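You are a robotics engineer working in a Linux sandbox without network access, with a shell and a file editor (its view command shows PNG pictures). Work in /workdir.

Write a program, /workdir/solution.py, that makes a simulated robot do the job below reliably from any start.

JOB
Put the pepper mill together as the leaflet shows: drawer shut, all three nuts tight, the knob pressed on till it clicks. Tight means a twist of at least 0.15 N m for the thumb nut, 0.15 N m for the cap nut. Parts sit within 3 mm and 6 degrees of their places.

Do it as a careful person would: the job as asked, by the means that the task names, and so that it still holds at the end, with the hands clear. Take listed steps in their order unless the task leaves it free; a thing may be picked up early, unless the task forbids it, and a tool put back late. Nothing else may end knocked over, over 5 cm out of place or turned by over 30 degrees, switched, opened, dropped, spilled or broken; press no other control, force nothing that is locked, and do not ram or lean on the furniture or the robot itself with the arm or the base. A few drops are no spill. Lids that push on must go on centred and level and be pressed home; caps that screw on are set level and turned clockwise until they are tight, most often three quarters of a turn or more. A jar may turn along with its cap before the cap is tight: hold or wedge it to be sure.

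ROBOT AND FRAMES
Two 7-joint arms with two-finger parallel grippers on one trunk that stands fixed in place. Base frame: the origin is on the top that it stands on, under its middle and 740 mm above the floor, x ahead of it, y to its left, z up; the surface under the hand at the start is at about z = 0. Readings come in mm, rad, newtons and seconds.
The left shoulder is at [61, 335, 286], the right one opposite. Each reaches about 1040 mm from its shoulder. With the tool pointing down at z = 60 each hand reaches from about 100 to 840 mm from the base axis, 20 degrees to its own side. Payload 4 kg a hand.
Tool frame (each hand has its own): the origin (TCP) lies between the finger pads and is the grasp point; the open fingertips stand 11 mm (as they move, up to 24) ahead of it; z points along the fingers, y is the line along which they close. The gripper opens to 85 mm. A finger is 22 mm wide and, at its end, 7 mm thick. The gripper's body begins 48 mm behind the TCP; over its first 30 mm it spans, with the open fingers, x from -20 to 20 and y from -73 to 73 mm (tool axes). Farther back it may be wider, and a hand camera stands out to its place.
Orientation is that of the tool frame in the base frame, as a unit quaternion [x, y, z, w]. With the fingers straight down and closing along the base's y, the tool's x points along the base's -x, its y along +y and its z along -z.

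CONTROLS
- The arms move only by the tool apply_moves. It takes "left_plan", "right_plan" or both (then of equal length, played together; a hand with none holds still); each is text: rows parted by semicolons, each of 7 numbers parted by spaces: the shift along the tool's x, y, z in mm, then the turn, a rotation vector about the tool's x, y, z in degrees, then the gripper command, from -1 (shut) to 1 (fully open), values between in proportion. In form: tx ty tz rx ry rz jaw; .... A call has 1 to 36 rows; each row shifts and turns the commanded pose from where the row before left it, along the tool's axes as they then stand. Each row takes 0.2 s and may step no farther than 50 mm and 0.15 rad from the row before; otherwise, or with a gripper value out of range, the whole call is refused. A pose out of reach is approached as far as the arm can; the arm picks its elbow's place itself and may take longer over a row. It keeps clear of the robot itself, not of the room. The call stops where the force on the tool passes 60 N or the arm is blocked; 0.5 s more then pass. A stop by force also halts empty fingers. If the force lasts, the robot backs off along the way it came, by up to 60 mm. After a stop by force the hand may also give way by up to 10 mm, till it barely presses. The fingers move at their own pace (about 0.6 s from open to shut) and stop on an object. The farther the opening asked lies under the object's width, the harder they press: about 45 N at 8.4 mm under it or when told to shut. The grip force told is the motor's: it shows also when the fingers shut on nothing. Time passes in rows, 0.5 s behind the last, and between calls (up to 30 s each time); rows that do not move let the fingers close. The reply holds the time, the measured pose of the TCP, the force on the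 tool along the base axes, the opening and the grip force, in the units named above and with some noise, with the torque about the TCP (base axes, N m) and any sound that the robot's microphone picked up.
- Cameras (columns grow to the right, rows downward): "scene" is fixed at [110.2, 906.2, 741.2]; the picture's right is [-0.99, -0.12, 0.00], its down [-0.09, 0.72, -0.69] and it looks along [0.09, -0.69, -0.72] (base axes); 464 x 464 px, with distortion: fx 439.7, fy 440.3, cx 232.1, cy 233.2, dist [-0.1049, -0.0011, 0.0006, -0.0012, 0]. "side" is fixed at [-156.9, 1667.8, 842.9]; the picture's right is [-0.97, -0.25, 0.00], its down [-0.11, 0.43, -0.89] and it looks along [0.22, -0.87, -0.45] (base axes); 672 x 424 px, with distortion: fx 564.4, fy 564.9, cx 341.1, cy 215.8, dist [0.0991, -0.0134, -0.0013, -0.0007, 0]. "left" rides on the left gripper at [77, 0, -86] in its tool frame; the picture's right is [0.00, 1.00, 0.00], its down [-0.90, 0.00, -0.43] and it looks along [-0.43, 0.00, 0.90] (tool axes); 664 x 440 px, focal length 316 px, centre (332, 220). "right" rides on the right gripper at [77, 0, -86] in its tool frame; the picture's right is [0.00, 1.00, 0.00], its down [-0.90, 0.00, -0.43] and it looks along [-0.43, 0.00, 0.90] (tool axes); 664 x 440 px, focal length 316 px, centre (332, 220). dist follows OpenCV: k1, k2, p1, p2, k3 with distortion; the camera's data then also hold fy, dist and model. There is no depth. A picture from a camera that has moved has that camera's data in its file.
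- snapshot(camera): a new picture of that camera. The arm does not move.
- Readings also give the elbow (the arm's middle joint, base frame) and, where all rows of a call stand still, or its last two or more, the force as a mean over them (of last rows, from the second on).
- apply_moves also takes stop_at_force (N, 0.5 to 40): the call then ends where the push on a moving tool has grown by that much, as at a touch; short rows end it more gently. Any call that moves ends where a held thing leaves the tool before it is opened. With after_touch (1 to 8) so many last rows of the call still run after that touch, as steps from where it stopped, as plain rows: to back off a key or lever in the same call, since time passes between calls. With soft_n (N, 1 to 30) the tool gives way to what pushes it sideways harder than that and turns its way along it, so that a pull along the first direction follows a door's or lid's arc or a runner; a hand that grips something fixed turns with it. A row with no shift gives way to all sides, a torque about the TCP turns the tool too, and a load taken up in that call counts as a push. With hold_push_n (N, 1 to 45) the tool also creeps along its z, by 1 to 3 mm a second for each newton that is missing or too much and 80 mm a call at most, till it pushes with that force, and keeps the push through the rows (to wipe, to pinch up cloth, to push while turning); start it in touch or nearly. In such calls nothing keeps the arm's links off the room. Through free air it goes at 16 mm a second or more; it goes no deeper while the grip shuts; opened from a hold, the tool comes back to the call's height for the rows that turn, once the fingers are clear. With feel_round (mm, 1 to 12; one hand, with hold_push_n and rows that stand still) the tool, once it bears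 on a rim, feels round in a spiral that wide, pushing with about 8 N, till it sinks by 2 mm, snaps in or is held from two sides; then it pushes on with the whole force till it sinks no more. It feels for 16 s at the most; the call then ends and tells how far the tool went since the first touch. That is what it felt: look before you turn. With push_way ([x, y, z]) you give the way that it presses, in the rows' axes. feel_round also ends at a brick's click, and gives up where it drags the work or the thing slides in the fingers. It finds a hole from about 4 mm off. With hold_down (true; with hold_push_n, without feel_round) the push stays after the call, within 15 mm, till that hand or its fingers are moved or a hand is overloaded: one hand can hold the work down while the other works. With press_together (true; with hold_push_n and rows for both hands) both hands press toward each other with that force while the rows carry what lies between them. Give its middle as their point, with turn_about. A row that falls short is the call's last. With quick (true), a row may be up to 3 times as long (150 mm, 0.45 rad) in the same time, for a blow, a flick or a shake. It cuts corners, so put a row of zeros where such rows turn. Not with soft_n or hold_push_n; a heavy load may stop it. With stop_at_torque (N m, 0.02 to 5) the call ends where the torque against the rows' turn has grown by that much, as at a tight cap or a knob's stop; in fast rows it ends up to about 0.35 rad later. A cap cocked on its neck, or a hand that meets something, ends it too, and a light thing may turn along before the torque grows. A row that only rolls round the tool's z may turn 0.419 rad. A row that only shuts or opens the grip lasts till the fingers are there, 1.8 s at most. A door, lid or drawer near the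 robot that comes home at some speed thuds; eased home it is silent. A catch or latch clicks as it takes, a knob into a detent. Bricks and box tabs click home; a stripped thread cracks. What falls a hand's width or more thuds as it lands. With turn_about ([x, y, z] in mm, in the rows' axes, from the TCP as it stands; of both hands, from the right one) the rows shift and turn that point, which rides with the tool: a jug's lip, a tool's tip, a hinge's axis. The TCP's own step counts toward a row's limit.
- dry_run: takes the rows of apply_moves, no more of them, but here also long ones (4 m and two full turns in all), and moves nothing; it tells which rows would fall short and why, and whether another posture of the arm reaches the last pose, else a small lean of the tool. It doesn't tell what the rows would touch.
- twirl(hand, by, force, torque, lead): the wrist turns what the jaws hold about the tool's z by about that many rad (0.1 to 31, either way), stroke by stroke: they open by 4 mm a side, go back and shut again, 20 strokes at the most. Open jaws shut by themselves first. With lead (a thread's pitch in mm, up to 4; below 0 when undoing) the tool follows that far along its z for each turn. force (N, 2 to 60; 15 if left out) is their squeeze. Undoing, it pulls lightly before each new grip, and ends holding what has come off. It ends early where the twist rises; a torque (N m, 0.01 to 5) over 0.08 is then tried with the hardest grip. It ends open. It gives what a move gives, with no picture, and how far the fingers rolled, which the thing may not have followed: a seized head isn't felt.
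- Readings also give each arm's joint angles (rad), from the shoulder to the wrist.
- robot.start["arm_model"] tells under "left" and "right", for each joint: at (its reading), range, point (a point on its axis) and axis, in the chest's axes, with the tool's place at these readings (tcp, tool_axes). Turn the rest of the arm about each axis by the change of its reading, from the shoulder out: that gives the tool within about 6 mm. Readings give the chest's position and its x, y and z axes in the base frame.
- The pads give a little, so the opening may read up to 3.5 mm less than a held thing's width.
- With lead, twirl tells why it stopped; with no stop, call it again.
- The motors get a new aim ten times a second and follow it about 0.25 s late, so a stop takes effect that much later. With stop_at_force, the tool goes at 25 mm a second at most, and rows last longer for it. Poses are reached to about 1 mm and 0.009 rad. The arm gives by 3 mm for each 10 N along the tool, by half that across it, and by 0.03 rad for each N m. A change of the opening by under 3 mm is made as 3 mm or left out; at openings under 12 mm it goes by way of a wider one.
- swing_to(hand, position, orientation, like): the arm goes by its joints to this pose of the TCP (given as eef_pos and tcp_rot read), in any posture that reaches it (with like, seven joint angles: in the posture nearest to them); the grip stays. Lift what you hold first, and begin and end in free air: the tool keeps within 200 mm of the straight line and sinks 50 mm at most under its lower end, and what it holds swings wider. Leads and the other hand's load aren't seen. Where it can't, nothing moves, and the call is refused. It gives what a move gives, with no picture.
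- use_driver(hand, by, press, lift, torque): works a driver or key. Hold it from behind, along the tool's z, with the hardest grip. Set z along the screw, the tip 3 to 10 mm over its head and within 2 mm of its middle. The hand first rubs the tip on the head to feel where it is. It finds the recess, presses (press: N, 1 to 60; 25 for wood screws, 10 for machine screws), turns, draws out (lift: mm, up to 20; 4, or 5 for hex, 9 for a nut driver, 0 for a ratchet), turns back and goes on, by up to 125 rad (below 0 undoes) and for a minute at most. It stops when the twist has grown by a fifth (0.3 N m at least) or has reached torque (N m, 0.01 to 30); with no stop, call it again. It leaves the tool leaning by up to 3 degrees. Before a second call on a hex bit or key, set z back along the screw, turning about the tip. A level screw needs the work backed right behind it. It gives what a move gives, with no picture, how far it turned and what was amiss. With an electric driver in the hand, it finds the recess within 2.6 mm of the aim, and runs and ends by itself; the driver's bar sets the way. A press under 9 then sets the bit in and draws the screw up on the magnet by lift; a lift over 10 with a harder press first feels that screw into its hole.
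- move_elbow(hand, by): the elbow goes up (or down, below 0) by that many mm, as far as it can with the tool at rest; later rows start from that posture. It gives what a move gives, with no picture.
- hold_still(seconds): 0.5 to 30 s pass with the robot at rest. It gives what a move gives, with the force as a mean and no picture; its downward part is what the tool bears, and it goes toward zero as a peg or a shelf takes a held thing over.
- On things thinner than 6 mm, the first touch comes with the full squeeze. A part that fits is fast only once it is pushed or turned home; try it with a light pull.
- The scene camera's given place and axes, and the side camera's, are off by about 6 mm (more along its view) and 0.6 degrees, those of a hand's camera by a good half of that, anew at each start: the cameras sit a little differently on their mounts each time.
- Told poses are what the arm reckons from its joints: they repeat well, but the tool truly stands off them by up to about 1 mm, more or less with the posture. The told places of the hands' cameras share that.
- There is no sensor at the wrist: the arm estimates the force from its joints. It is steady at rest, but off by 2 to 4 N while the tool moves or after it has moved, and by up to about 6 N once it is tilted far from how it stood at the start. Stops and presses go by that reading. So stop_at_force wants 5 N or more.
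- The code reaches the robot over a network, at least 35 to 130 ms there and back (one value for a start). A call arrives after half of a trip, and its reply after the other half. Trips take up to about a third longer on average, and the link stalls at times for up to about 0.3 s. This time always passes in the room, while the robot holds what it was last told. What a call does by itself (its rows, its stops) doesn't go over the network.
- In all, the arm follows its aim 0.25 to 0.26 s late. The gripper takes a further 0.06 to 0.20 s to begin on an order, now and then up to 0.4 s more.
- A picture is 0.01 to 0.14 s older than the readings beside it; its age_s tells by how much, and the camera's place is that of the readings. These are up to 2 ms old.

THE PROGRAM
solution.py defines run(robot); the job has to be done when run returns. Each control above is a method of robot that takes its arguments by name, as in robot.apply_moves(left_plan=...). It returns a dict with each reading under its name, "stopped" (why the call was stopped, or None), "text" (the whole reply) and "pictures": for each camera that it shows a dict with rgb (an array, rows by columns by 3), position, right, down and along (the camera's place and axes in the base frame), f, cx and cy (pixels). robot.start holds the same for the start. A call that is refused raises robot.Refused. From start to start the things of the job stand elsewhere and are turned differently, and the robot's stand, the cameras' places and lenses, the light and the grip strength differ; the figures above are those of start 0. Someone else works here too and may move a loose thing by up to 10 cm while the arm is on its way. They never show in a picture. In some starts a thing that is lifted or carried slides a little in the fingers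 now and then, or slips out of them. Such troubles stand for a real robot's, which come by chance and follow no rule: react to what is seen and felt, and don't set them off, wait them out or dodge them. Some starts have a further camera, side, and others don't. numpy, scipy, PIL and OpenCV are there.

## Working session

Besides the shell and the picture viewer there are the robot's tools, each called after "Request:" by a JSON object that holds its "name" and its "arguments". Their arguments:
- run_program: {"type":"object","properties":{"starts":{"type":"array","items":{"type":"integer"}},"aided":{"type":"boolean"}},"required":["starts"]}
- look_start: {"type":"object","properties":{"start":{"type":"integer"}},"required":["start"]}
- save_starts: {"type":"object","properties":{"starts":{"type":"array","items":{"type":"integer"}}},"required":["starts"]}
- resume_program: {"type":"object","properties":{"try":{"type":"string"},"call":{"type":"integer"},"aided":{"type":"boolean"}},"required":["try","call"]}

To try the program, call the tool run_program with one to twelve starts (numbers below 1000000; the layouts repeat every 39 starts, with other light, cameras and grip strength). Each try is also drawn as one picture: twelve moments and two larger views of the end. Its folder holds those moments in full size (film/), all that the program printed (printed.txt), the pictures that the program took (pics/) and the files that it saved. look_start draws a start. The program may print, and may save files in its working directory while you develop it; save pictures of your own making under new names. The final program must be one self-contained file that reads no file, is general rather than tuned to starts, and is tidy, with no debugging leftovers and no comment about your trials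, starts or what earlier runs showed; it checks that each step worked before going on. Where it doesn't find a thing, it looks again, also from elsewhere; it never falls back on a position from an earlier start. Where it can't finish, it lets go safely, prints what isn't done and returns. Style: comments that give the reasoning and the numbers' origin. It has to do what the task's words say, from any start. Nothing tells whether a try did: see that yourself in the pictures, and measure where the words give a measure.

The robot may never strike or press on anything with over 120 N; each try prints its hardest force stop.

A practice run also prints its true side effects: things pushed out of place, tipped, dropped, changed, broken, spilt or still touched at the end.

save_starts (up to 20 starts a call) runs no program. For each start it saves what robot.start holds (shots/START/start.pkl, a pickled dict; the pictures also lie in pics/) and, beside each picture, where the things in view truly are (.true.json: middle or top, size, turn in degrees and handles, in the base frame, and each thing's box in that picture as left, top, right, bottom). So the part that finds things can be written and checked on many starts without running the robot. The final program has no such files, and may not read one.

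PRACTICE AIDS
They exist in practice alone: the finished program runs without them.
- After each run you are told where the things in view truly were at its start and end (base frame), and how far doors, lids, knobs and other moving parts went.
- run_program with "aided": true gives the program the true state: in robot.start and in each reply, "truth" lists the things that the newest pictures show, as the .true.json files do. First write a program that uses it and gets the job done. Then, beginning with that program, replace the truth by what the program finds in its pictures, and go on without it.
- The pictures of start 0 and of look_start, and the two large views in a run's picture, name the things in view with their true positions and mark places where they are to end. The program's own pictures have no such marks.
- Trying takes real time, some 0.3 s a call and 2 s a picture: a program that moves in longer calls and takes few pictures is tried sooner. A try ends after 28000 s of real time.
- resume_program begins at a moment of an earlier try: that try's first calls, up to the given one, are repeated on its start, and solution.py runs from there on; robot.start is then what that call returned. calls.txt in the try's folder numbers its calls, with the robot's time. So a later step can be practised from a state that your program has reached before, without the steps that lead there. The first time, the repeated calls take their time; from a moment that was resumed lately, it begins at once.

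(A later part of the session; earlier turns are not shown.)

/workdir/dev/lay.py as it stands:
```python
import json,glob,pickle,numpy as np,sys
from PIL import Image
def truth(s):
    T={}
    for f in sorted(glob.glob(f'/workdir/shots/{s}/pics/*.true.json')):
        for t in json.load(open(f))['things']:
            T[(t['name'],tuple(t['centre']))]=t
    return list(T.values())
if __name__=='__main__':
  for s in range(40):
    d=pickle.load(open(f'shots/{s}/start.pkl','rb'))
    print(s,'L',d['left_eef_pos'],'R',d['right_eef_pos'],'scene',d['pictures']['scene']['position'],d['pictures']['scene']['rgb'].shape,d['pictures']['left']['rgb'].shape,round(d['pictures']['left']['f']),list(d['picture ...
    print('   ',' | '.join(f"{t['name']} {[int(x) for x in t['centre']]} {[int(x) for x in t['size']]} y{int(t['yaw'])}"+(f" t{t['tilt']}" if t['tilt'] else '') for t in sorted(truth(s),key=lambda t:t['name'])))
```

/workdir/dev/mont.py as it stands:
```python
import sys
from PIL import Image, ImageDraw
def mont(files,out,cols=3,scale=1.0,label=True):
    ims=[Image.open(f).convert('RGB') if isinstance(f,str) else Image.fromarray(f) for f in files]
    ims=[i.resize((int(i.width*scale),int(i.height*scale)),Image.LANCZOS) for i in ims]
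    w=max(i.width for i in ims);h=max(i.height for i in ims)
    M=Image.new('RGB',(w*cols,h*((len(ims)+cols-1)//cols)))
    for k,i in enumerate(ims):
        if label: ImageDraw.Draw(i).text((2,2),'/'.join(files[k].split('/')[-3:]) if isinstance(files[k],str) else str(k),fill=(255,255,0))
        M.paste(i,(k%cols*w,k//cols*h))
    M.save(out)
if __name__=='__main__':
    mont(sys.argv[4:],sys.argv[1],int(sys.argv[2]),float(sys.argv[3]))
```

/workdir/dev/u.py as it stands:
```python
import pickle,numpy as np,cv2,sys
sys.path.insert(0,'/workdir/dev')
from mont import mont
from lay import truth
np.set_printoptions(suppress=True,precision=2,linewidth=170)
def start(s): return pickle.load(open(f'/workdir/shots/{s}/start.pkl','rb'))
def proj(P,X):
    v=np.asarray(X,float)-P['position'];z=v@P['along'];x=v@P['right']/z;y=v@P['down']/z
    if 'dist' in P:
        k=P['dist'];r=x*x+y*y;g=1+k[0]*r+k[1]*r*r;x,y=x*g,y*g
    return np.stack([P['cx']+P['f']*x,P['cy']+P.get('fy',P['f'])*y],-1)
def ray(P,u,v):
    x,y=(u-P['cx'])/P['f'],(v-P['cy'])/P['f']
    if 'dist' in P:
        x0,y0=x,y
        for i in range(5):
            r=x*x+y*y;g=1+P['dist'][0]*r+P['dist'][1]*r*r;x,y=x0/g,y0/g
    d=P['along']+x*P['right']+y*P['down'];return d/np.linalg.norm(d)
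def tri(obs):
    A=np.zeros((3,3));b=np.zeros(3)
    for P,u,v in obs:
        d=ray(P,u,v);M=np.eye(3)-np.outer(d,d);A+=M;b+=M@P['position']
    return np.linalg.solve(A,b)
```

Request:
{"name": "run_program", "arguments": {"starts": [29,23,6,38], "aided": true}}

```text
start 29: the program ran to its end; ended at 411 s after 74 calls; force stops 0; side effects: none; picture: runs/005_start29/film.png
truly, at the start (base frame, mm): mill case middle [191.0, -91.0, 61.0], turned -80.0 degrees; mill drawer middle [327.0, 228.0, 20.0], turned -141.0 degrees; ring burr middle [362.0, -152.0, 11.0], turned -162.0 degrees; burr shaft middle [111.0, -211.0, 46.0], turned -146.0 degrees; hopper middle [530.0, -223.0, 15.0], turned 158.0 degrees; bridge bar middle [303.0, 401.0, 5.0], turned -12.0 degrees; spacer sleeve middle [336.0, -1.0, 9.0], turned 123.0 degrees; crank middle [458.0, -39.0, 12.0], turned -73.0 degrees; thumb nut middle [178.0, 143.0, 7.0], turned 96.0 degrees; thumb nut middle [373.0, 39.0, 7.0], turned -5.0 degrees; cap nut middle [421.0, -148.0, 10.0], turned 110.0 degrees; wooden knob middle [334.0, -62.0, 15.0], turned 81.0 degrees; leaflet middle [614.0, 86.0, 133.0], turned -90.0 degrees
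truly, at the end (base frame, mm): mill case middle [191.0, -91.0, 61.0], turned -80.0 degrees; mill drawer middle [327.0, 228.0, 20.0], turned -141.0 degrees; ring burr middle [362.0, -146.0, 11.0], turned -144.0 degrees; burr shaft middle [111.0, -211.0, 46.0], turned -146.0 degrees; hopper middle [530.0, -223.0, 15.0], turned 158.0 degrees; bridge bar middle [303.0, 401.0, 5.0], turned -12.0 degrees; spacer sleeve middle [335.0, -3.0, 9.0], turned 123.0 degrees; crank middle [458.0, -39.0, 12.0], turned -73.0 degrees; thumb nut middle [178.0, 143.0, 7.0], turned 96.0 degrees; thumb nut middle [372.0, 39.0, 7.0], turned -6.0 degrees; cap nut middle [421.0, -148.0, 10.0], turned 110.0 degrees; wooden knob middle [334.0, -62.0, 15.0], turned 81.0 degrees; leaflet middle [614.0, 86.0, 133.0], turned -90.0 degrees
posture differs [ 0.19 -0.01  0.19  0.01  0.   -0.   -0.  ]
9 ring burr right [362.4, -151.7, 32.0] F [-0.9, 0.2, 0.2] T [-0.18, -0.03, 0.26] w 40.0 g 27.1
33 spacer sleeve right [335.9, -1.1, 27.7] F [-0.4, -0.3, 1.6] T [-0.08, -0.05, 0.13] w 17.6 g 27.5
posture differs [ 0.11 -0.01  0.12  0.01 -0.01 -0.    0.01]
57 thumb nut right [372.6, 38.7, 25.8] F [-0.4, 0.6, 0.1] T [-0.13, 0.02, 0.18] w 21.6 g 27.7
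posture differs [ 0.11 -0.01  0.12  0.01 -0.01 -0.    0.01]

start 23: the program ran to its end; ended at 356 s after 80 calls; force stops 0; side effects: none; picture: runs/005_start23/film.png
truly, at the start (base frame, mm): mill case middle [294.0, -57.0, 61.0], turned -112.0 degrees; mill drawer middle [114.0, 169.0, 20.0], turned 120.0 degrees; ring burr middle [239.0, -459.0, 11.0], turned -156.0 degrees; burr shaft middle [420.0, 39.0, 46.0], turned 82.0 degrees; hopper middle [324.0, -243.0, 15.0], turned -137.0 degrees; bridge bar middle [332.0, 205.0, 5.0], turned -7.0 degrees; spacer sleeve middle [435.0, 191.0, 9.0], turned -31.0 degrees; crank middle [517.0, -332.0, 12.0], turned 24.0 degrees; thumb nut middle [172.0, -33.0, 7.0], turned -72.0 degrees; thumb nut middle [241.0, 189.0, 7.0], turned -131.0 degrees; cap nut middle [370.0, -483.0, 10.0], turned 23.0 degrees; wooden knob middle [312.0, -344.0, 15.0], turned -142.0 degrees; leaflet middle [625.0, -59.0, 133.0], turned -92.0 degrees
truly, at the end (base frame, mm): mill case middle [294.0, -57.0, 61.0], turned -112.0 degrees; mill drawer middle [114.0, 169.0, 20.0], turned 120.0 degrees; ring burr middle [239.0, -459.0, 11.0], turned -156.0 degrees; burr shaft middle [420.0, 43.0, 46.0], turned 93.0 degrees; hopper middle [324.0, -243.0, 15.0], turned -137.0 degrees; bridge bar middle [331.0, 205.0, 5.0], turned -7.0 degrees; spacer sleeve middle [435.0, 191.0, 9.0], turned -31.0 degrees; crank middle [517.0, -332.0, 12.0], turned 24.0 degrees; thumb nut middle [172.0, -33.0, 7.0], turned -72.0 degrees; thumb nut middle [241.0, 189.0, 7.0], turned -131.0 degrees; cap nut middle [370.0, -483.0, 10.0], turned 23.0 degrees; wooden knob middle [312.0, -344.0, 15.0], turned -142.0 degrees;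 leaflet middle [625.0, -59.0, 133.0], turned -92.0 degrees
9 burr shaft right [420.6, 39.3, 65.4] F [0.5, -1.6, -1.3] T [0.18, 0.14, 0.1] w 9.9 g 32.6
posture differs [ 0.11 -0.    0.12  0.   -0.01  0.    0.01]
37 bridge bar right [331.7, 205.2, 25.9] F [-0.1, -0.2, 0.7] T [-0.04, 0.22, 0.24] w 22.0 g 32.7
62 crank right [517.0, -331.9, 33.8] F [-0.5, -0.6, 0.9] T [-0.17, 0.07, 0.04] w 0.0 g 26.3

start 6: the program ran to its end; ended at 380 s after 74 calls; force stops 0; side effects: none; picture: runs/005_start6/film.png
truly, at the start (base frame, mm): mill case middle [210.0, -33.0, 61.0], turned 2.0 degrees; mill drawer middle [342.0, 265.0, 20.0], turned -64.0 degrees; ring burr middle [151.0, -156.0, 11.0], turned -116.0 degrees; burr shaft middle [468.0, -282.0, 46.0], turned 65.0 degrees; hopper middle [378.0, -119.0, 15.0], turned 163.0 degrees; bridge bar middle [351.0, 19.0, 5.0], turned -63.0 degrees; spacer sleeve middle [354.0, 430.0, 9.0], turned 123.0 degrees; crank middle [213.0, -273.0, 12.0], turned -148.0 degrees; thumb nut middle [188.0, 240.0, 7.0], turned 68.0 degrees; thumb nut middle [479.0, 246.0, 7.0], turned 158.0 degrees; cap nut middle [348.0, -232.0, 10.0], turned 71.0 degrees; wooden knob middle [417.0, 88.0, 15.0], turned 93.0 degrees; leaflet middle [624.0, 47.0, 133.0], turned -92.0 degrees
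truly, at the end (base frame, mm): mill case middle [213.0, -33.0, 61.0], turned 1.0 degrees; mill drawer middle [342.0, 265.0, 20.0], turned -64.0 degrees; ring burr middle [151.0, -156.0, 11.0], turned -116.0 degrees; burr shaft middle [468.0, -282.0, 46.0], turned 65.0 degrees; hopper middle [430.0, -79.0, 15.0], turned 163.0 degrees; bridge bar middle [351.0, 19.0, 5.0], turned -63.0 degrees; spacer sleeve middle [354.0, 430.0, 9.0], turned 123.0 degrees; crank middle [213.0, -273.0, 12.0], turned -148.0 degrees; thumb nut middle [188.0, 240.0, 7.0], turned 68.0 degrees; thumb nut middle [479.0, 246.0, 7.0], turned 158.0 degrees; cap nut middle [348.0, -232.0, 10.0], turned 71.0 degrees; wooden knob middle [417.0, 88.0, 15.0], turned 95.0 degrees; leaflet middle [624.0, 47.0, 133.0], turned -92.0 degrees
9 hopper right [377.9, -118.8, 40.2] F [-1.7, -1.0, 0.9] T [0.04, -0.2, -0.12] w 72.1 g 34.6
posture differs [ 0.11 -0.    0.11  0.   -0.    0.    0.  ]
33 cap nut right [347.3, -232.2, 29.1] F [-2.3, -1.9, 1.6] T [0.16, -0.38, -0.04] w 21.9 g 35.4
posture differs [-0.12  0.   -0.13 -0.01  0.01  0.   -0.01]
posture differs [ 0.12 -0.    0.13 -0.   -0.01  0.    0.01]
57 wooden knob right [417.2, 88.3, 39.6] F [-0.7, -1.0, 2.8] T [0.07, -0.17, -0.02] w 26.0 g 35.0

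start 38: the program ran to its end; ended at 121 s after 49 calls; force stops 0; side effects: none; picture: runs/005_start38/film.png
truly, at the start (base frame, mm): mill case middle [352.0, -72.0, 61.0], turned -91.0 degrees; mill drawer middle [285.0, 210.0, 20.0], turned -18.0 degrees; ring burr middle [221.0, 13.0, 11.0], turned -33.0 degrees; burr shaft middle [432.0, -308.0, 46.0], turned -86.0 degrees; hopper middle [328.0, -288.0, 15.0], turned 88.0 degrees; bridge bar middle [480.0, 115.0, 5.0], turned -102.0 degrees; spacer sleeve middle [166.0, 283.0, 9.0], turned -150.0 degrees; crank middle [190.0, -229.0, 12.0], turned 10.0 degrees; thumb nut middle [396.0, 205.0, 7.0], turned 103.0 degrees; thumb nut middle [349.0, 84.0, 7.0], turned 109.0 degrees; cap nut middle [450.0, -106.0, 10.0], turned 164.0 degrees; wooden knob middle [213.0, -417.0, 15.0], turned 148.0 degrees; leaflet middle [625.0, -98.0, 133.0], turned -89.0 degrees
truly, at the end (base frame, mm): mill case middle [352.0, -72.0, 61.0], turned -91.0 degrees; mill drawer middle [285.0, 210.0, 20.0], turned -18.0 degrees; ring burr middle [221.0, 13.0, 11.0], turned -33.0 degrees; burr shaft middle [432.0, -308.0, 46.0], turned -86.0 degrees; hopper middle [328.0, -288.0, 15.0], turned 88.0 degrees; bridge bar middle [480.0, 115.0, 5.0], turned -102.0 degrees; spacer sleeve middle [166.0, 283.0, 9.0], turned -150.0 degrees; crank middle [190.0, -229.0, 12.0], turned 10.0 degrees; thumb nut middle [396.0, 205.0, 7.0], turned 103.0 degrees; thumb nut middle [349.0, 84.0, 7.0], turned 109.0 degrees; cap nut middle [450.0, -106.0, 10.0], turned 164.0 degrees; wooden knob middle [213.0, -417.0, 15.0], turned 148.0 degrees; leaflet middle [625.0, -98.0, 133.0], turned -89.0 degrees
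posture differs [ 0.12 -0.    0.12 -0.   -0.    0.    0.01]
posture differs [ 0.16 -0.    0.17  0.   -0.01  0.    0.01]
posture differs [ 0.11 -0.    0.12  0.01 -0.01 -0.    0.01]
posture differs [ 0.14 -0.    0.15  0.01 -0.    0.    0.01]
posture differs [-0.15  0.01 -0.16 -0.    0.02  0.   -0.03]
posture differs [-0.1   0.01 -0.1  -0.01  0.01  0.01 -0.02]
```

```bash
cd /workdir; ls -d runs/005*; ls --time-style=full-iso -l runs/005*/log.pkl runs/005*/solution.py | awk '{print $7,$9}'; python3 - <<'E'
import sys,glob;sys.path.insert(0,'dev')
from u import *
ims=[]
for s in (29,23,6):
    log,pics=pickle.load(open(f'runs/005_start{s}/log.pkl','rb'))
    print(s,[(len(ims)+i,p['tag']) for i,p in enumerate(pics)])
    ims+=[p['rgb'] for p in pics]
    print([(n[:2],round(dt,1)) for n,k,r,dt in log[:24]],[r.get('time_s') for n,k,r,dt in log[:24]])
    print(np.array([np.array(r[k['hand']+'_eef_pos'])-k['position'] for n,k,r,dt in log if n=='swing_to']).std(0))
mont(ims,'pics/m.png',6,0.42)
E
```

```text
runs/005_start23
runs/005_start29
runs/005_start38
runs/005_start6
09:45:38.483608430 runs/005_start23/log.pkl
09:36:10.435910657 runs/005_start23/solution.py
09:47:58.987602120 runs/005_start29/log.pkl
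09:36:10.289697059 runs/005_start29/solution.py
09:38:33.007627538 runs/005_start38/log.pkl
09:36:10.141566748 runs/005_start38/solution.py
09:46:38.887605718 runs/005_start6/log.pkl
09:36:10.818478916 runs/005_start6/solution.py
29 [(0, 'ring burr top'), (1, 'ring burr held'), (2, 'ring burr side'), (3, 'ring burr under'), (4, 'spacer sleeve top'), (5, 'spacer sleeve held'), (6, 'spacer sleeve side'), (7, 'spacer sleeve under'), (8, 'thumb nut top'), (9, 'thumb nut held'), (10, 'thumb nut side'), (11, 'thumb nut under')]
[('sw', 17.7), ('sw', 7.2), ('ap', 1.4), ('sw', 14.0), ('sw', 2.9), ('sn', 1.1), ('ap', 1.1), ('ap', 1.5), ('ap', 2.4), ('ap', 3.9), ('sw', 2.7), ('sn', 1.0), ('sw', 22.2), ('sw', 27.1), ('sw', 22.0), ('sn', 2.5), ('sw', 23.8), ('sw', 10.0), ('sw', 22.3), ('sn', 2.0), ('sw', 20.5), ('sw', 25.0), ('sw', 11.5), ('ap', 4.3)] [16.1, 21.1, 21.9, 36.0, 37.9, None, 39.0, 40.2, 41.9, 43.7, 45.4, None, 63.1, 80.9, 94.1, None, 107.8, 113.2, 125.3, None, 137.8, 150.9, 156.3, 158.8]
[0.25 0.32 0.25]
23 [(12, 'burr shaft top'), (13, 'burr shaft held'), (14, 'burr shaft side'), (15, 'burr shaft side'), (16, 'burr shaft side'), (17, 'burr shaft under'), (18, 'bridge bar top'), (19, 'bridge bar held'), (20, 'bridge bar side'), (21, 'bridge bar under'), (22, 'crank top'), (23, 'crank held'), (24, 'crank side'), (25, 'crank under')]
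[('sw', 19.4), ('sw', 2.6), ('ap', 0.9), ('sw', 14.9), ('sw', 2.2), ('sn', 1.0), ('ap', 1.2), ('ap', 1.7), ('ap', 1.6), ('ap', 2.3), ('sw', 3.8), ('sn', 1.1), ('sw', 18.0), ('sw', 24.2), ('sw', 2.4), ('sn', 1.3), ('sw', 19.1), ('sn', 1.7), ('sw', 1.7), ('sn', 1.3), ('sw', 19.5), ('sw', 10.7), ('sw', 1.8), ('sn', 1.5)] [16.4, 17.9, 18.6, 33.8, 35.1, None, 36.1, 37.6, 38.8, 40.1, 42.2, None, 59.7, 77.3, 78.5, None, 90.9, None, 92.0, None, 103.1, 108.4, 109.4, None]
[0.26 0.34 0.29]
6 [(26, 'hopper top'), (27, 'hopper held'), (28, 'hopper side'), (29, 'hopper under'), (30, 'cap nut top'), (31, 'cap nut held'), (32, 'cap nut side'), (33, 'cap nut under'), (34, 'wooden knob top'), (35, 'wooden knob held'), (36, 'wooden knob side'), (37, 'wooden knob under')]
[('sw', 18.0), ('sw', 3.6), ('ap', 1.0), ('sw', 13.9), ('sw', 2.7), ('sn', 1.8), ('ap', 1.3), ('ap', 1.3), ('ap', 2.3), ('ap', 3.1), ('sw', 2.5), ('sn', 1.1), ('sw', 19.9), ('sw', 25.4), ('sw', 2.6), ('sn', 1.0), ('sw', 1.7), ('sw', 7.9), ('sw', 2.4), ('sn', 1.0), ('sw', 29.9), ('sw', 22.1), ('sw', 10.8), ('ap', 4.6)] [15.9, 18.2, 18.9, 33.1, 34.8, None, 36.0, 37.1, 38.6, 39.9, 41.5, None, 59.1, 76.7, 77.9, None, 79.3, 84.6, 85.8, None, 103.5, 116.5, 122.1, 124.2]
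[0.31 0.31 0.28]
```

View /workdir/pics/m.png

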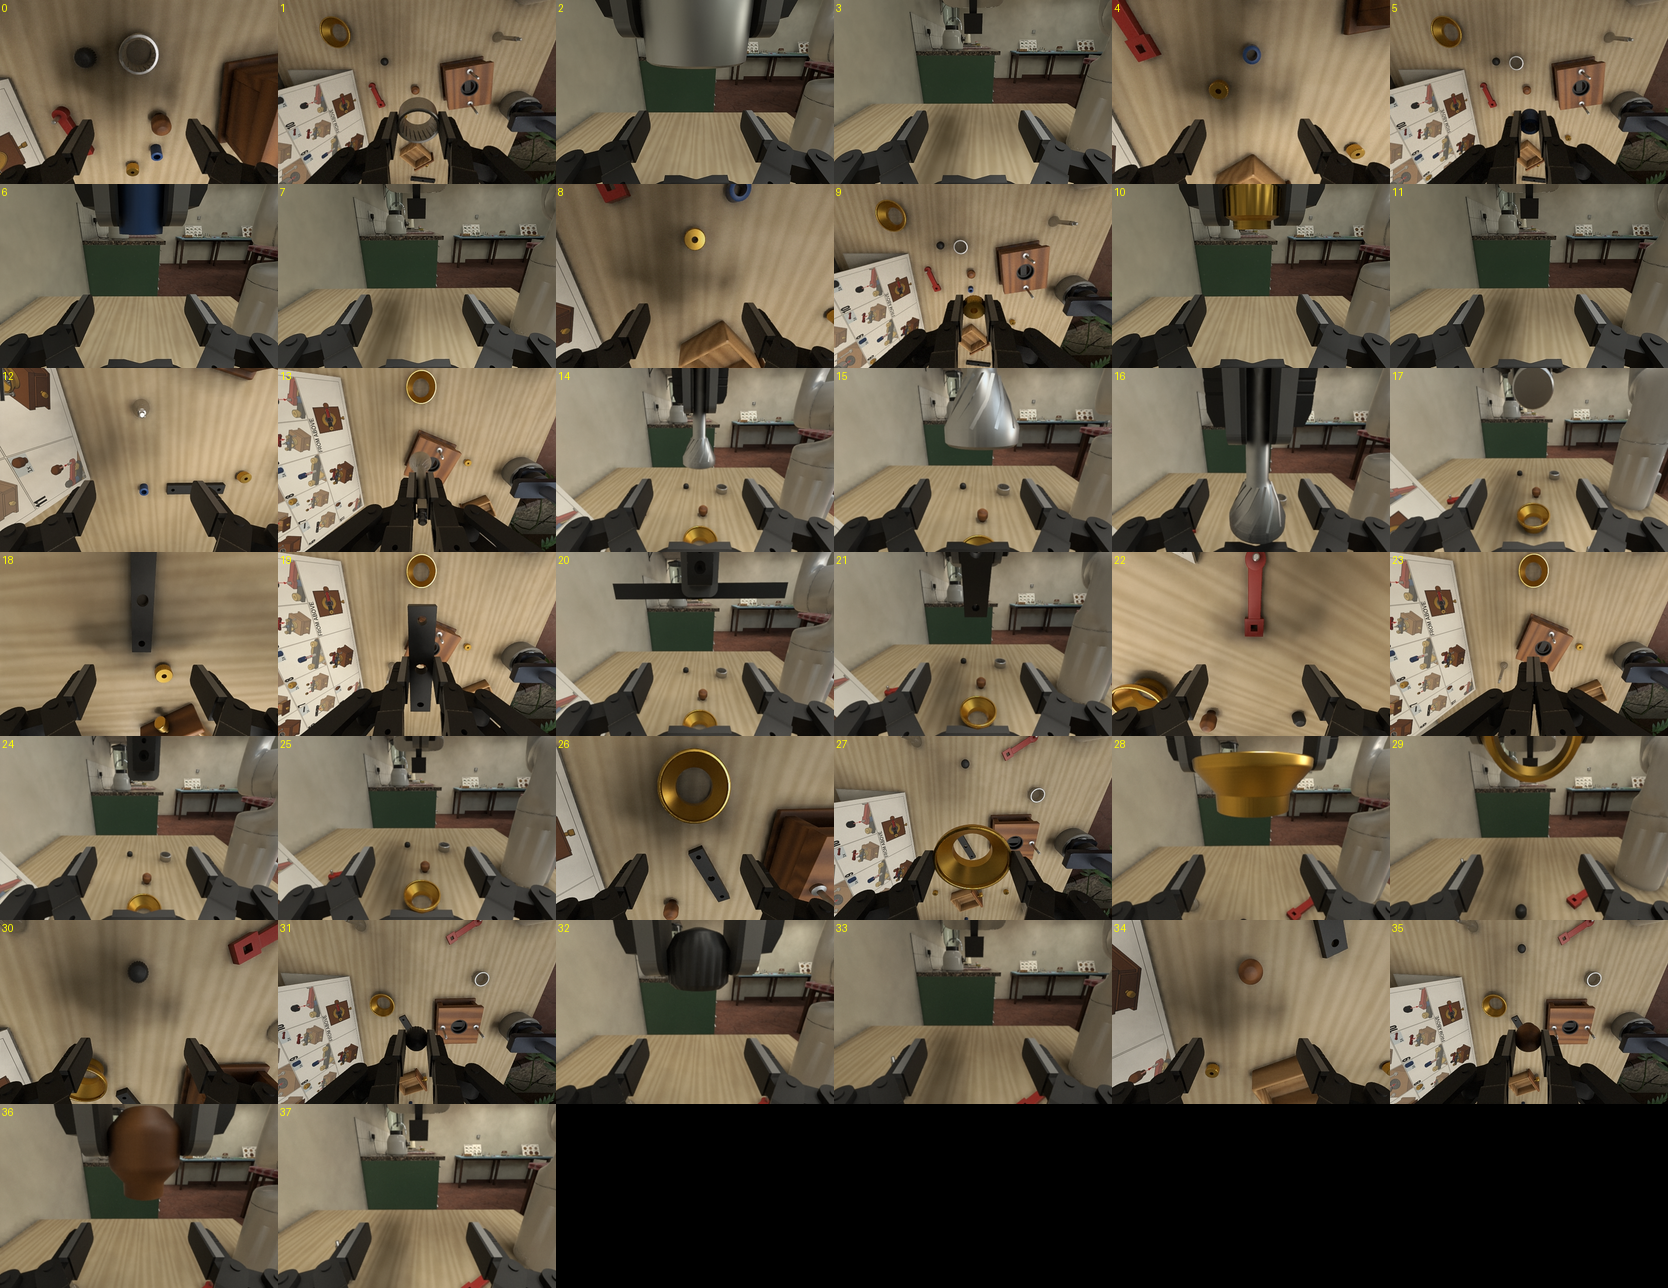

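```bash
cd /workdir; python3 - <<'E'
import sys,glob;sys.path.insert(0,'dev')
from u import *
log,pics=pickle.load(open(f'runs/005_start38/log.pkl','rb'))
print([(i,p['tag']) for i,p in enumerate(pics)])
mont([p['rgb'][:330,60:600] for p in pics],'pics/m.png',3,1.1)
E
```

```text
[(0, 'case top'), (1, 'case top'), (2, 'case side'), (3, 'case post'), (4, 'drawer top'), (5, 'drawer'), (6, 'drawer'), (7, 'drawer'), (8, 'case front'), (9, 'case front'), (10, 'case front')]
```

View /workdir/pics/m.png

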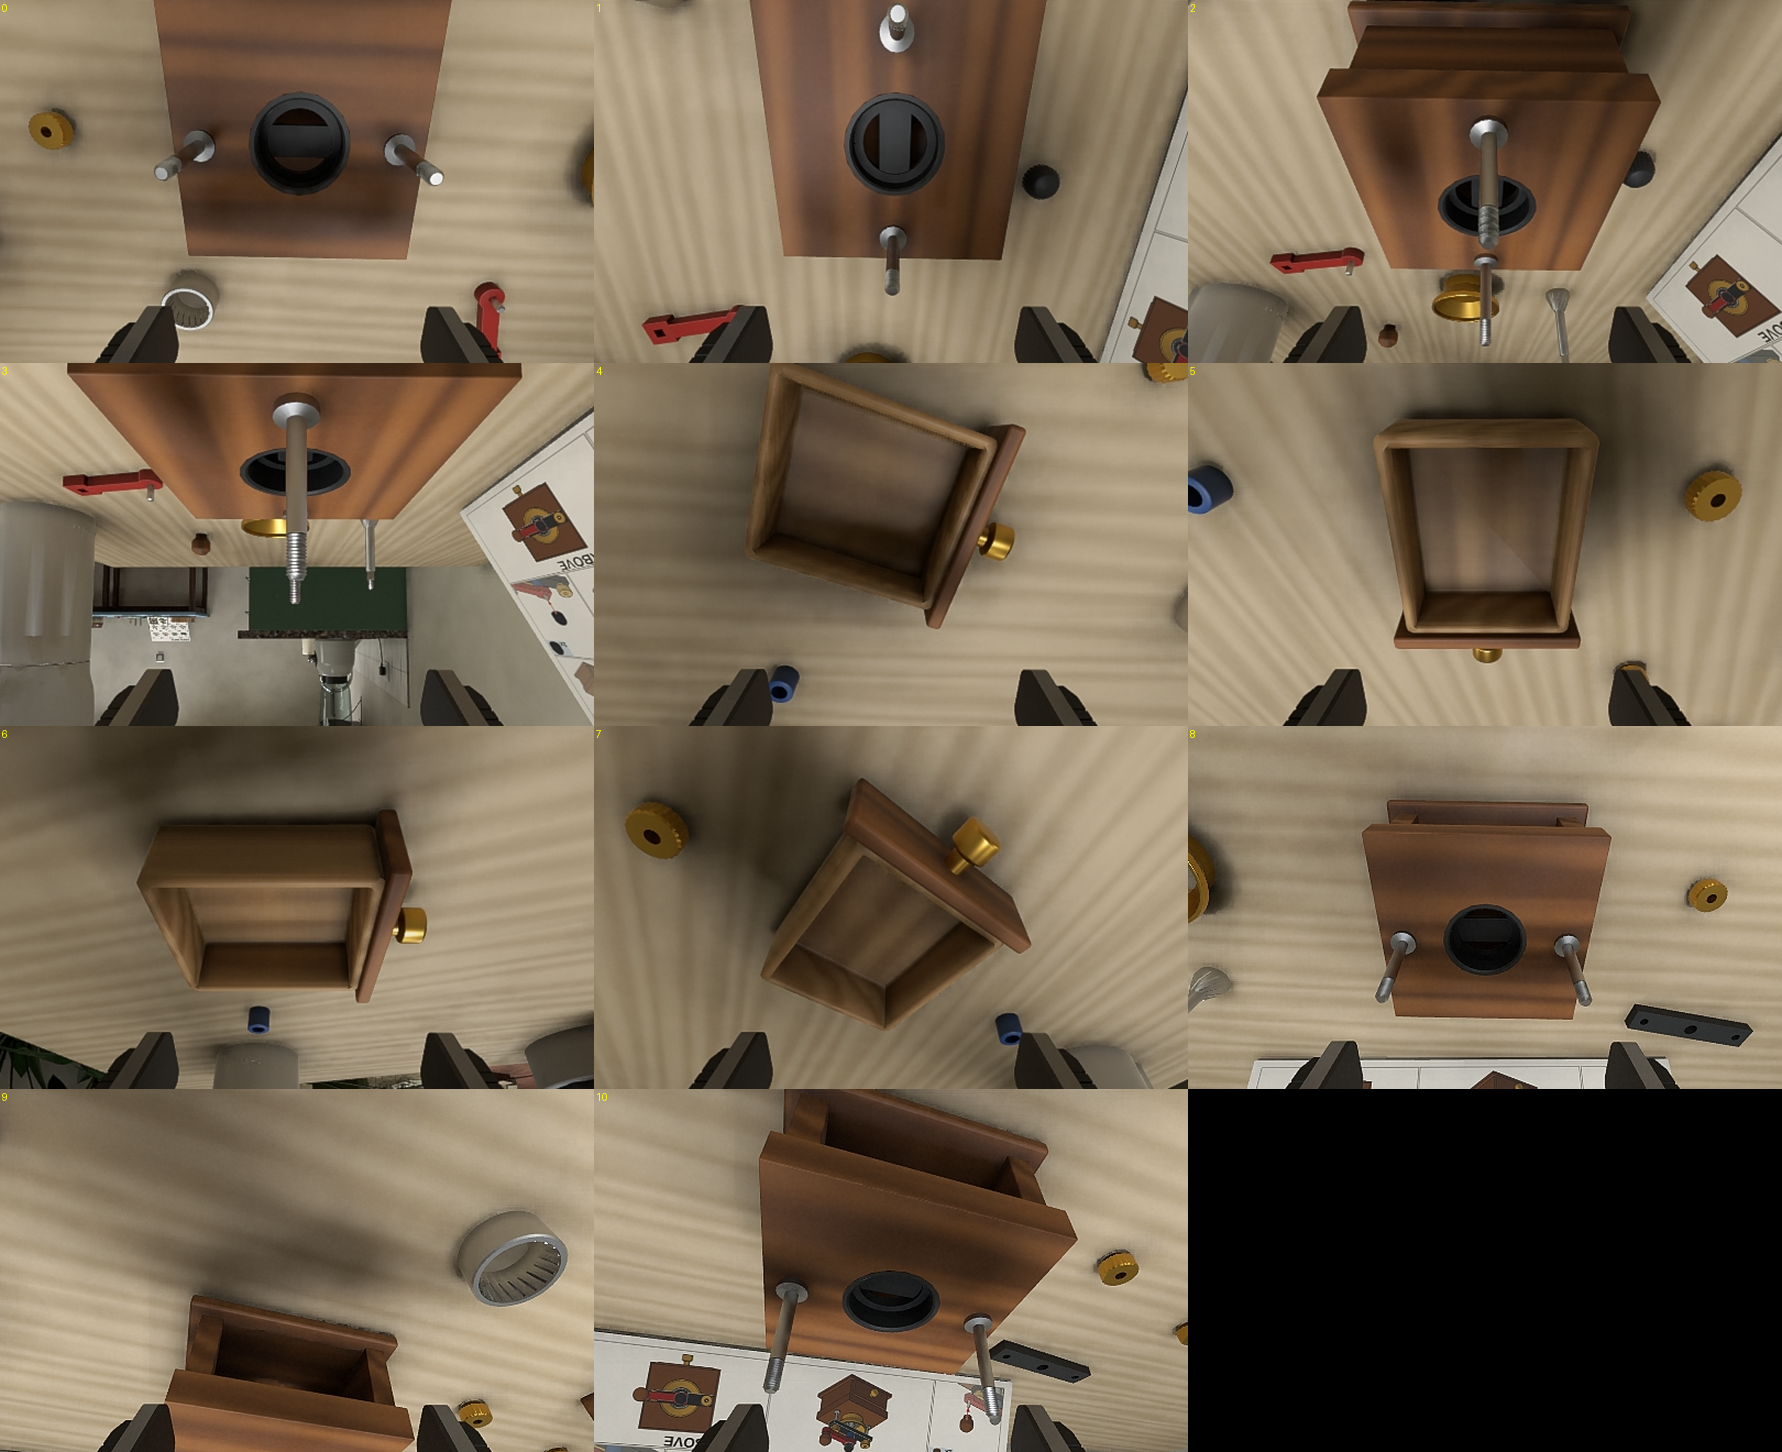

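```bash
cd /workdir; mkdir -p src; cat > src/00_head.py <<'E'
import itertools

import cv2
import numpy as np
from scipy import ndimage
from scipy.spatial.transform import Rotation

HANDS = ("left", "right")
X, Y, Z = np.eye(3)


# ----------------------------------------------------------------------------
# Poses: 4 x 4 matrices, in mm and (where given as numbers) degrees
# ----------------------------------------------------------------------------

def pose(place=(0, 0, 0), axes=np.eye(3)):
    T = np.eye(4)
    T[:3, :3], T[:3, 3] = axes, place
    return T


def shift(x=0.0, y=0.0, z=0.0):
    return pose((x, y, z))


def turn(axis, degrees):
    return pose(axes=Rotation.from_rotvec(np.radians(degrees) * np.asarray(axis)).as_matrix())


def nudge(step):
    """The pose of a small step: three mm and a rotation vector in rad."""
    return pose(step[:3], Rotation.from_rotvec(step[3:]).as_matrix())


def step_of(T):
    return np.r_[T[:3, 3], Rotation.from_matrix(T[:3, :3]).as_rotvec()]


def inv(T):
    return pose(-T[:3, :3].T @ T[:3, 3], T[:3, :3].T)


def carry(T, points):
    return np.asarray(points, float) @ T[:3, :3].T + T[:3, 3]


def norm(v):
    return np.sqrt(np.square(v).sum(-1))


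def unit(v):
    v = np.asarray(v, float)
    return v / np.maximum(norm(v), 1e-9)[..., None]


def heading(v):
    return np.degrees(np.arctan2(v[1], v[0]))


def wrap(degrees, period=360.0):
    return (degrees + period / 2) % period - period / 2


def lean(T):
    """Degrees between a pose's z and straight up."""
    return np.degrees(np.arccos(np.clip(T[2, 2], -1, 1)))


def standing(x, y, yaw=0.0, z=0.0):
    return shift(x, y, z) @ turn(Z, yaw)


def tool_down(place, yaw):
    """Fingers straight down, the camera's side of the hand toward the heading yaw."""
    return pose(place) @ turn(Z, yaw) @ turn(X, 180)
E
cat > src/10_shape.py <<'E'


# ----------------------------------------------------------------------------
# Shapes: what the pictures are compared with
# ----------------------------------------------------------------------------

class Piece:
    """A profile of (r, z) corners swept round a rectangle of half sizes a, b.

    With a = b = 0 that is a turned part, with a thin profile a box. The
    profile runs outward along the bottom, up the outside and back in.
    """
    CELL = 0.1  # mm: the raster of the profile, for the inside test

    def __init__(self, profile, a=0.0, b=0.0, at=np.eye(4), hole=False):
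        self.profile, self.half = np.array(profile, float), np.array([a, b])
        self.at, self.back, self.hole = at, inv(at), hole
        self.low = np.array([0.0, self.profile[:, 1].min() - self.CELL])
        cells = np.round((self.profile - self.low) / self.CELL).astype(np.int32)
        self.raster = np.zeros(cells.max(0)[::-1] + 2, np.uint8)
        cv2.fillPoly(self.raster, [cells], 1)

    def inside(self, points):
        p = carry(self.back, points)
        r = norm(np.maximum(np.abs(p[..., :2]) - self.half, 0))
        rows, cols = self.raster.shape
        row = np.clip((p[..., 2] - self.low[1]) / self.CELL + 0.5, 0, rows - 1).astype(int)
        return self.raster[row, np.minimum(r / self.CELL + 0.5, cols - 1).astype(int)] > 0

    def outline(self, count):
        """Points of the rectangle, the outward way at each, and that of the facet after it."""
        if self.half.any():
            per = 2 if self.profile[:, 0].max() < 0.1 else 5
            angles = np.concatenate([np.linspace(k, k + 1, per) for k in range(4)]) * np.pi / 2
            base = np.repeat([[1, 1], [-1, 1], [-1, -1], [1, -1]], per, 0) * self.half
        else:
            angles = np.arange(count) * 2 * np.pi / count
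            base = np.zeros((count, 2))
        between = (angles + np.r_[angles[1:], 2 * np.pi]) / 2
        ways = [np.c_[np.cos(a), np.sin(a), 0 * a] for a in (angles, between)]
        return np.c_[base, 0 * angles], ways[0], ways[1]

    def corners(self, count=12):
        base, out, _ = self.outline(count)
        return carry(self.at, [base + r * out + z * Z for r, z in self.profile])

    def edges(self, spacing):
        """Samples of all facet edges: point, direction and the normals on both sides."""
        count = 4 * int(np.clip(self.profile[:, 0].max() * np.pi / 2 / spacing, 6, 16))
        base, out, facet = self.outline(count)
        rings = [base + r * out + z * Z for r, z in self.profile]
        run = unit(np.roll(self.profile, -1, 0) - self.profile)
        normals = [dz * facet - dr * Z for dr, dz in run]
        lines = []
        for i, (r, _) in enumerate(self.profile):
            ring, above = rings[i], rings[(i + 1) % len(rings)]
            if r > 0:
                lines += zip(ring, np.roll(ring, -1, 0), normals[i - 1], normals[i])
            if abs(run[i, 1]) > 0.01 and max(r, self.profile[(i + 1) % len(rings), 0]) > 0:
                every = 2 if len(ring) == 8 else 1  # a box's corner is one sharp edge
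                lines += list(zip(ring, above, np.roll(normals[i], every, 0), normals[i]))[every - 1::every]
        samples = []
        for p, q, n1, n2 in lines:
            n = max(round(norm(q - p) / spacing), int(norm(q - p) > 0.5))
            samples += [(p + (q - p) * (k + 0.5) / n, unit(q - p), n1, n2) for k in range(n)]
        samples = np.array(samples) @ self.at[:3, :3].T
        samples[:, 0] += self.at[:3, 3]
        return samples


def box(x0, x1, y0, y1, z0, z1, r=0.0, hole=False):
    """A box, its edges rounded by r."""
    if r:
        arc = [(r * np.sin(a) + 0.01, r - r * np.cos(a)) for a in np.radians([0, 30, 60, 90])]
    else:
        arc = [(0.01, 0)]
    profile = [(0, z0)] + [(d, z0 + h) for d, h in arc] + [(d, z1 - h) for d, h in arc[::-1]] + [(0, z1)]
    return Piece(profile, (x1 - x0) / 2 - r, (y1 - y0) / 2 - r, shift((x0 + x1) / 2, (y0 + y1) / 2), hole)


def rod(r, z0, z1, x=0.0, hole=False):
    return Piece([(0, z0), (r, z0), (r, z1), (0, z1)], at=shift(x), hole=hole)


class Shape:
    """Pieces joined, with holes taken out; z = 0 is where it stands."""

    def __init__(self, pieces, spacing=1.5):
        self.solids = [p for p in pieces if not p.hole]
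        self.holes = [p for p in pieces if p.hole]
        self.hull = np.concatenate([p.corners().reshape(-1, 3) for p in self.solids])
        self.low, self.high = self.hull.min(0), self.hull.max(0)
        self.middle = (self.low + self.high) / 2
        kept = []
        for piece in pieces:
            samples = piece.edges(spacing)
            within = samples[:, 0] - 0.25 * (samples[:, 2] + samples[:, 3])
            covered = np.zeros(len(samples), bool)
            for other in self.solids if piece.hole else pieces:
                if other is not piece:
                    covered |= other.inside(within)
            samples = samples[covered == piece.hole]
            sharp = (samples[:, 2] * samples[:, 3]).sum(1) < 0.6
            kept.append((samples, sharp, np.full(len(samples), piece.hole)))
        self.samples, self.sharp, self.of_hole = (np.concatenate(c) for c in zip(*kept))

    def inside(self, points):
        found = np.any([p.inside(points) for p in self.solids], 0)
        for hole in self.holes:
            found &= ~hole.inside(points)
        return found

    def hides(self, points, eye):
        """Whether the shape stands between each point and the eye (all in its own frame)."""
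        way = unit(eye - points) + 1e-9
        t0, t1 = (self.low - points) / way, (self.high - points) / way
        near = np.maximum(np.minimum(t0, t1).max(1), 1.0)
        far = np.minimum(np.maximum(t0, t1).min(1), norm(eye - points))
        hidden = far > near
        t = near[hidden, None] + (far - near)[hidden, None] * np.linspace(0.01, 0.99, 24) ** 1.5
        hidden[hidden] = self.inside(points[hidden, None] + t[..., None] * way[hidden, None]).any(1)
        return hidden

    def seen_edges(self, eye):
        """Points and directions of the outline and the sharp edges that show from the eye."""
        point, along, n1, n2 = self.samples.transpose(1, 0, 2)
        front1, front2 = ((eye - point) * n1).sum(1) > 0, ((eye - point) * n2).sum(1) > 0
        shown = np.where(self.of_hole, self.sharp, (front1 != front2) | (self.sharp & front1))
        shown[shown] = ~self.hides((point + 0.15 * (n1 + n2))[shown], eye)
        return point[shown], along[shown]
E
python3 - <<'E'
import sys,glob;sys.path.insert(0,'dev')
from u import *
log,pics=pickle.load(open(f'runs/005_start38/log.pkl','rb'))
def o(k,x,y): return pics[k],(x-k%3*594)/1.1+60,(y-k//3*363)/1.1
def loc(p,c=(352,-72),yaw=-91):
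    a=np.radians(yaw);d=p-[*c,0];return np.array([np.cos(a)*d[0]+np.sin(a)*d[1],-np.sin(a)*d[0]+np.cos(a)*d[1],d[2]])
print('top corner',loc(tri([o(0,407,259),o(1,784,256),o(2,1392,267),o(3,199,517)])))
print('top corner',loc(tri([o(0,189,256),o(2,1318,97),o(3,68,375)])),loc(tri([o(2,1327,68),o(3,69,363)])))
print('post top',loc(tri([o(0,161,173),o(1,898,14),o(2,1488,248),o(3,296,577)])))
print('R: top corner',loc(tri([o(8,1362,836),o(10,759,1157)])),loc(tri([o(8,1369,825),o(10,769,1131),o(9,175,1368)])))
print('R: base corner',loc(tri([o(8,1588,807),o(10,1048,1150),o(9,398,1343)])))
print('R: wall foot',loc(tri([o(8,1559,816),o(10,1008,1155),o(9,367,1348)])),loc(tri([o(8,1578,817),o(10,1033,1162),o(9,385,1352)])))
D=lambda p:loc(p,(285,210),-18)
print('drawer front',D(tri([o(4,1024,429),o(5,1395,647),o(6,410,872),o(7,846,827)])),D(tri([o(4,938,628),o(5,1580,648),o(6,369,1002),o(7,1031,945)])))
print('drawer back',D(tri([o(4,746,556),o(5,1598,440),o(6,190,989),o(7,884,1029)])),D(tri([o(5,1374,440),o(6,138,882),o(7,762,976)])))
print('inner',D(tri([o(5,1388,448),o(6,153,886),o(7,772,974)])),D(tri([o(5,1418,624),o(6,372,888),o(7,862,852)])))
E
```

```text
top corner [ 59.71 -59.39  68.66]
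top corner [-59.26 -60.13  70.62] [-75.49 -48.99  80.72]
post top [-46.15  -0.85 122.42]
R: top corner [ 60.94 -53.33  67.95] [ 60.02 -55.79  55.73]
R: base corner [-61.57 -58.48  11.33]
R: wall foot [-43.01 -53.16  15.28] [-55.04 -53.45  16.18]
drawer front [ 23.66 -34.06  46.03] [  2.21 -29.44  78.47]
drawer back [-2.62 48.18 68.81] [ 7.17 68.72 30.01]
inner [ 4.99 65.3  26.03] [  3.62 -28.15  21.23]
```

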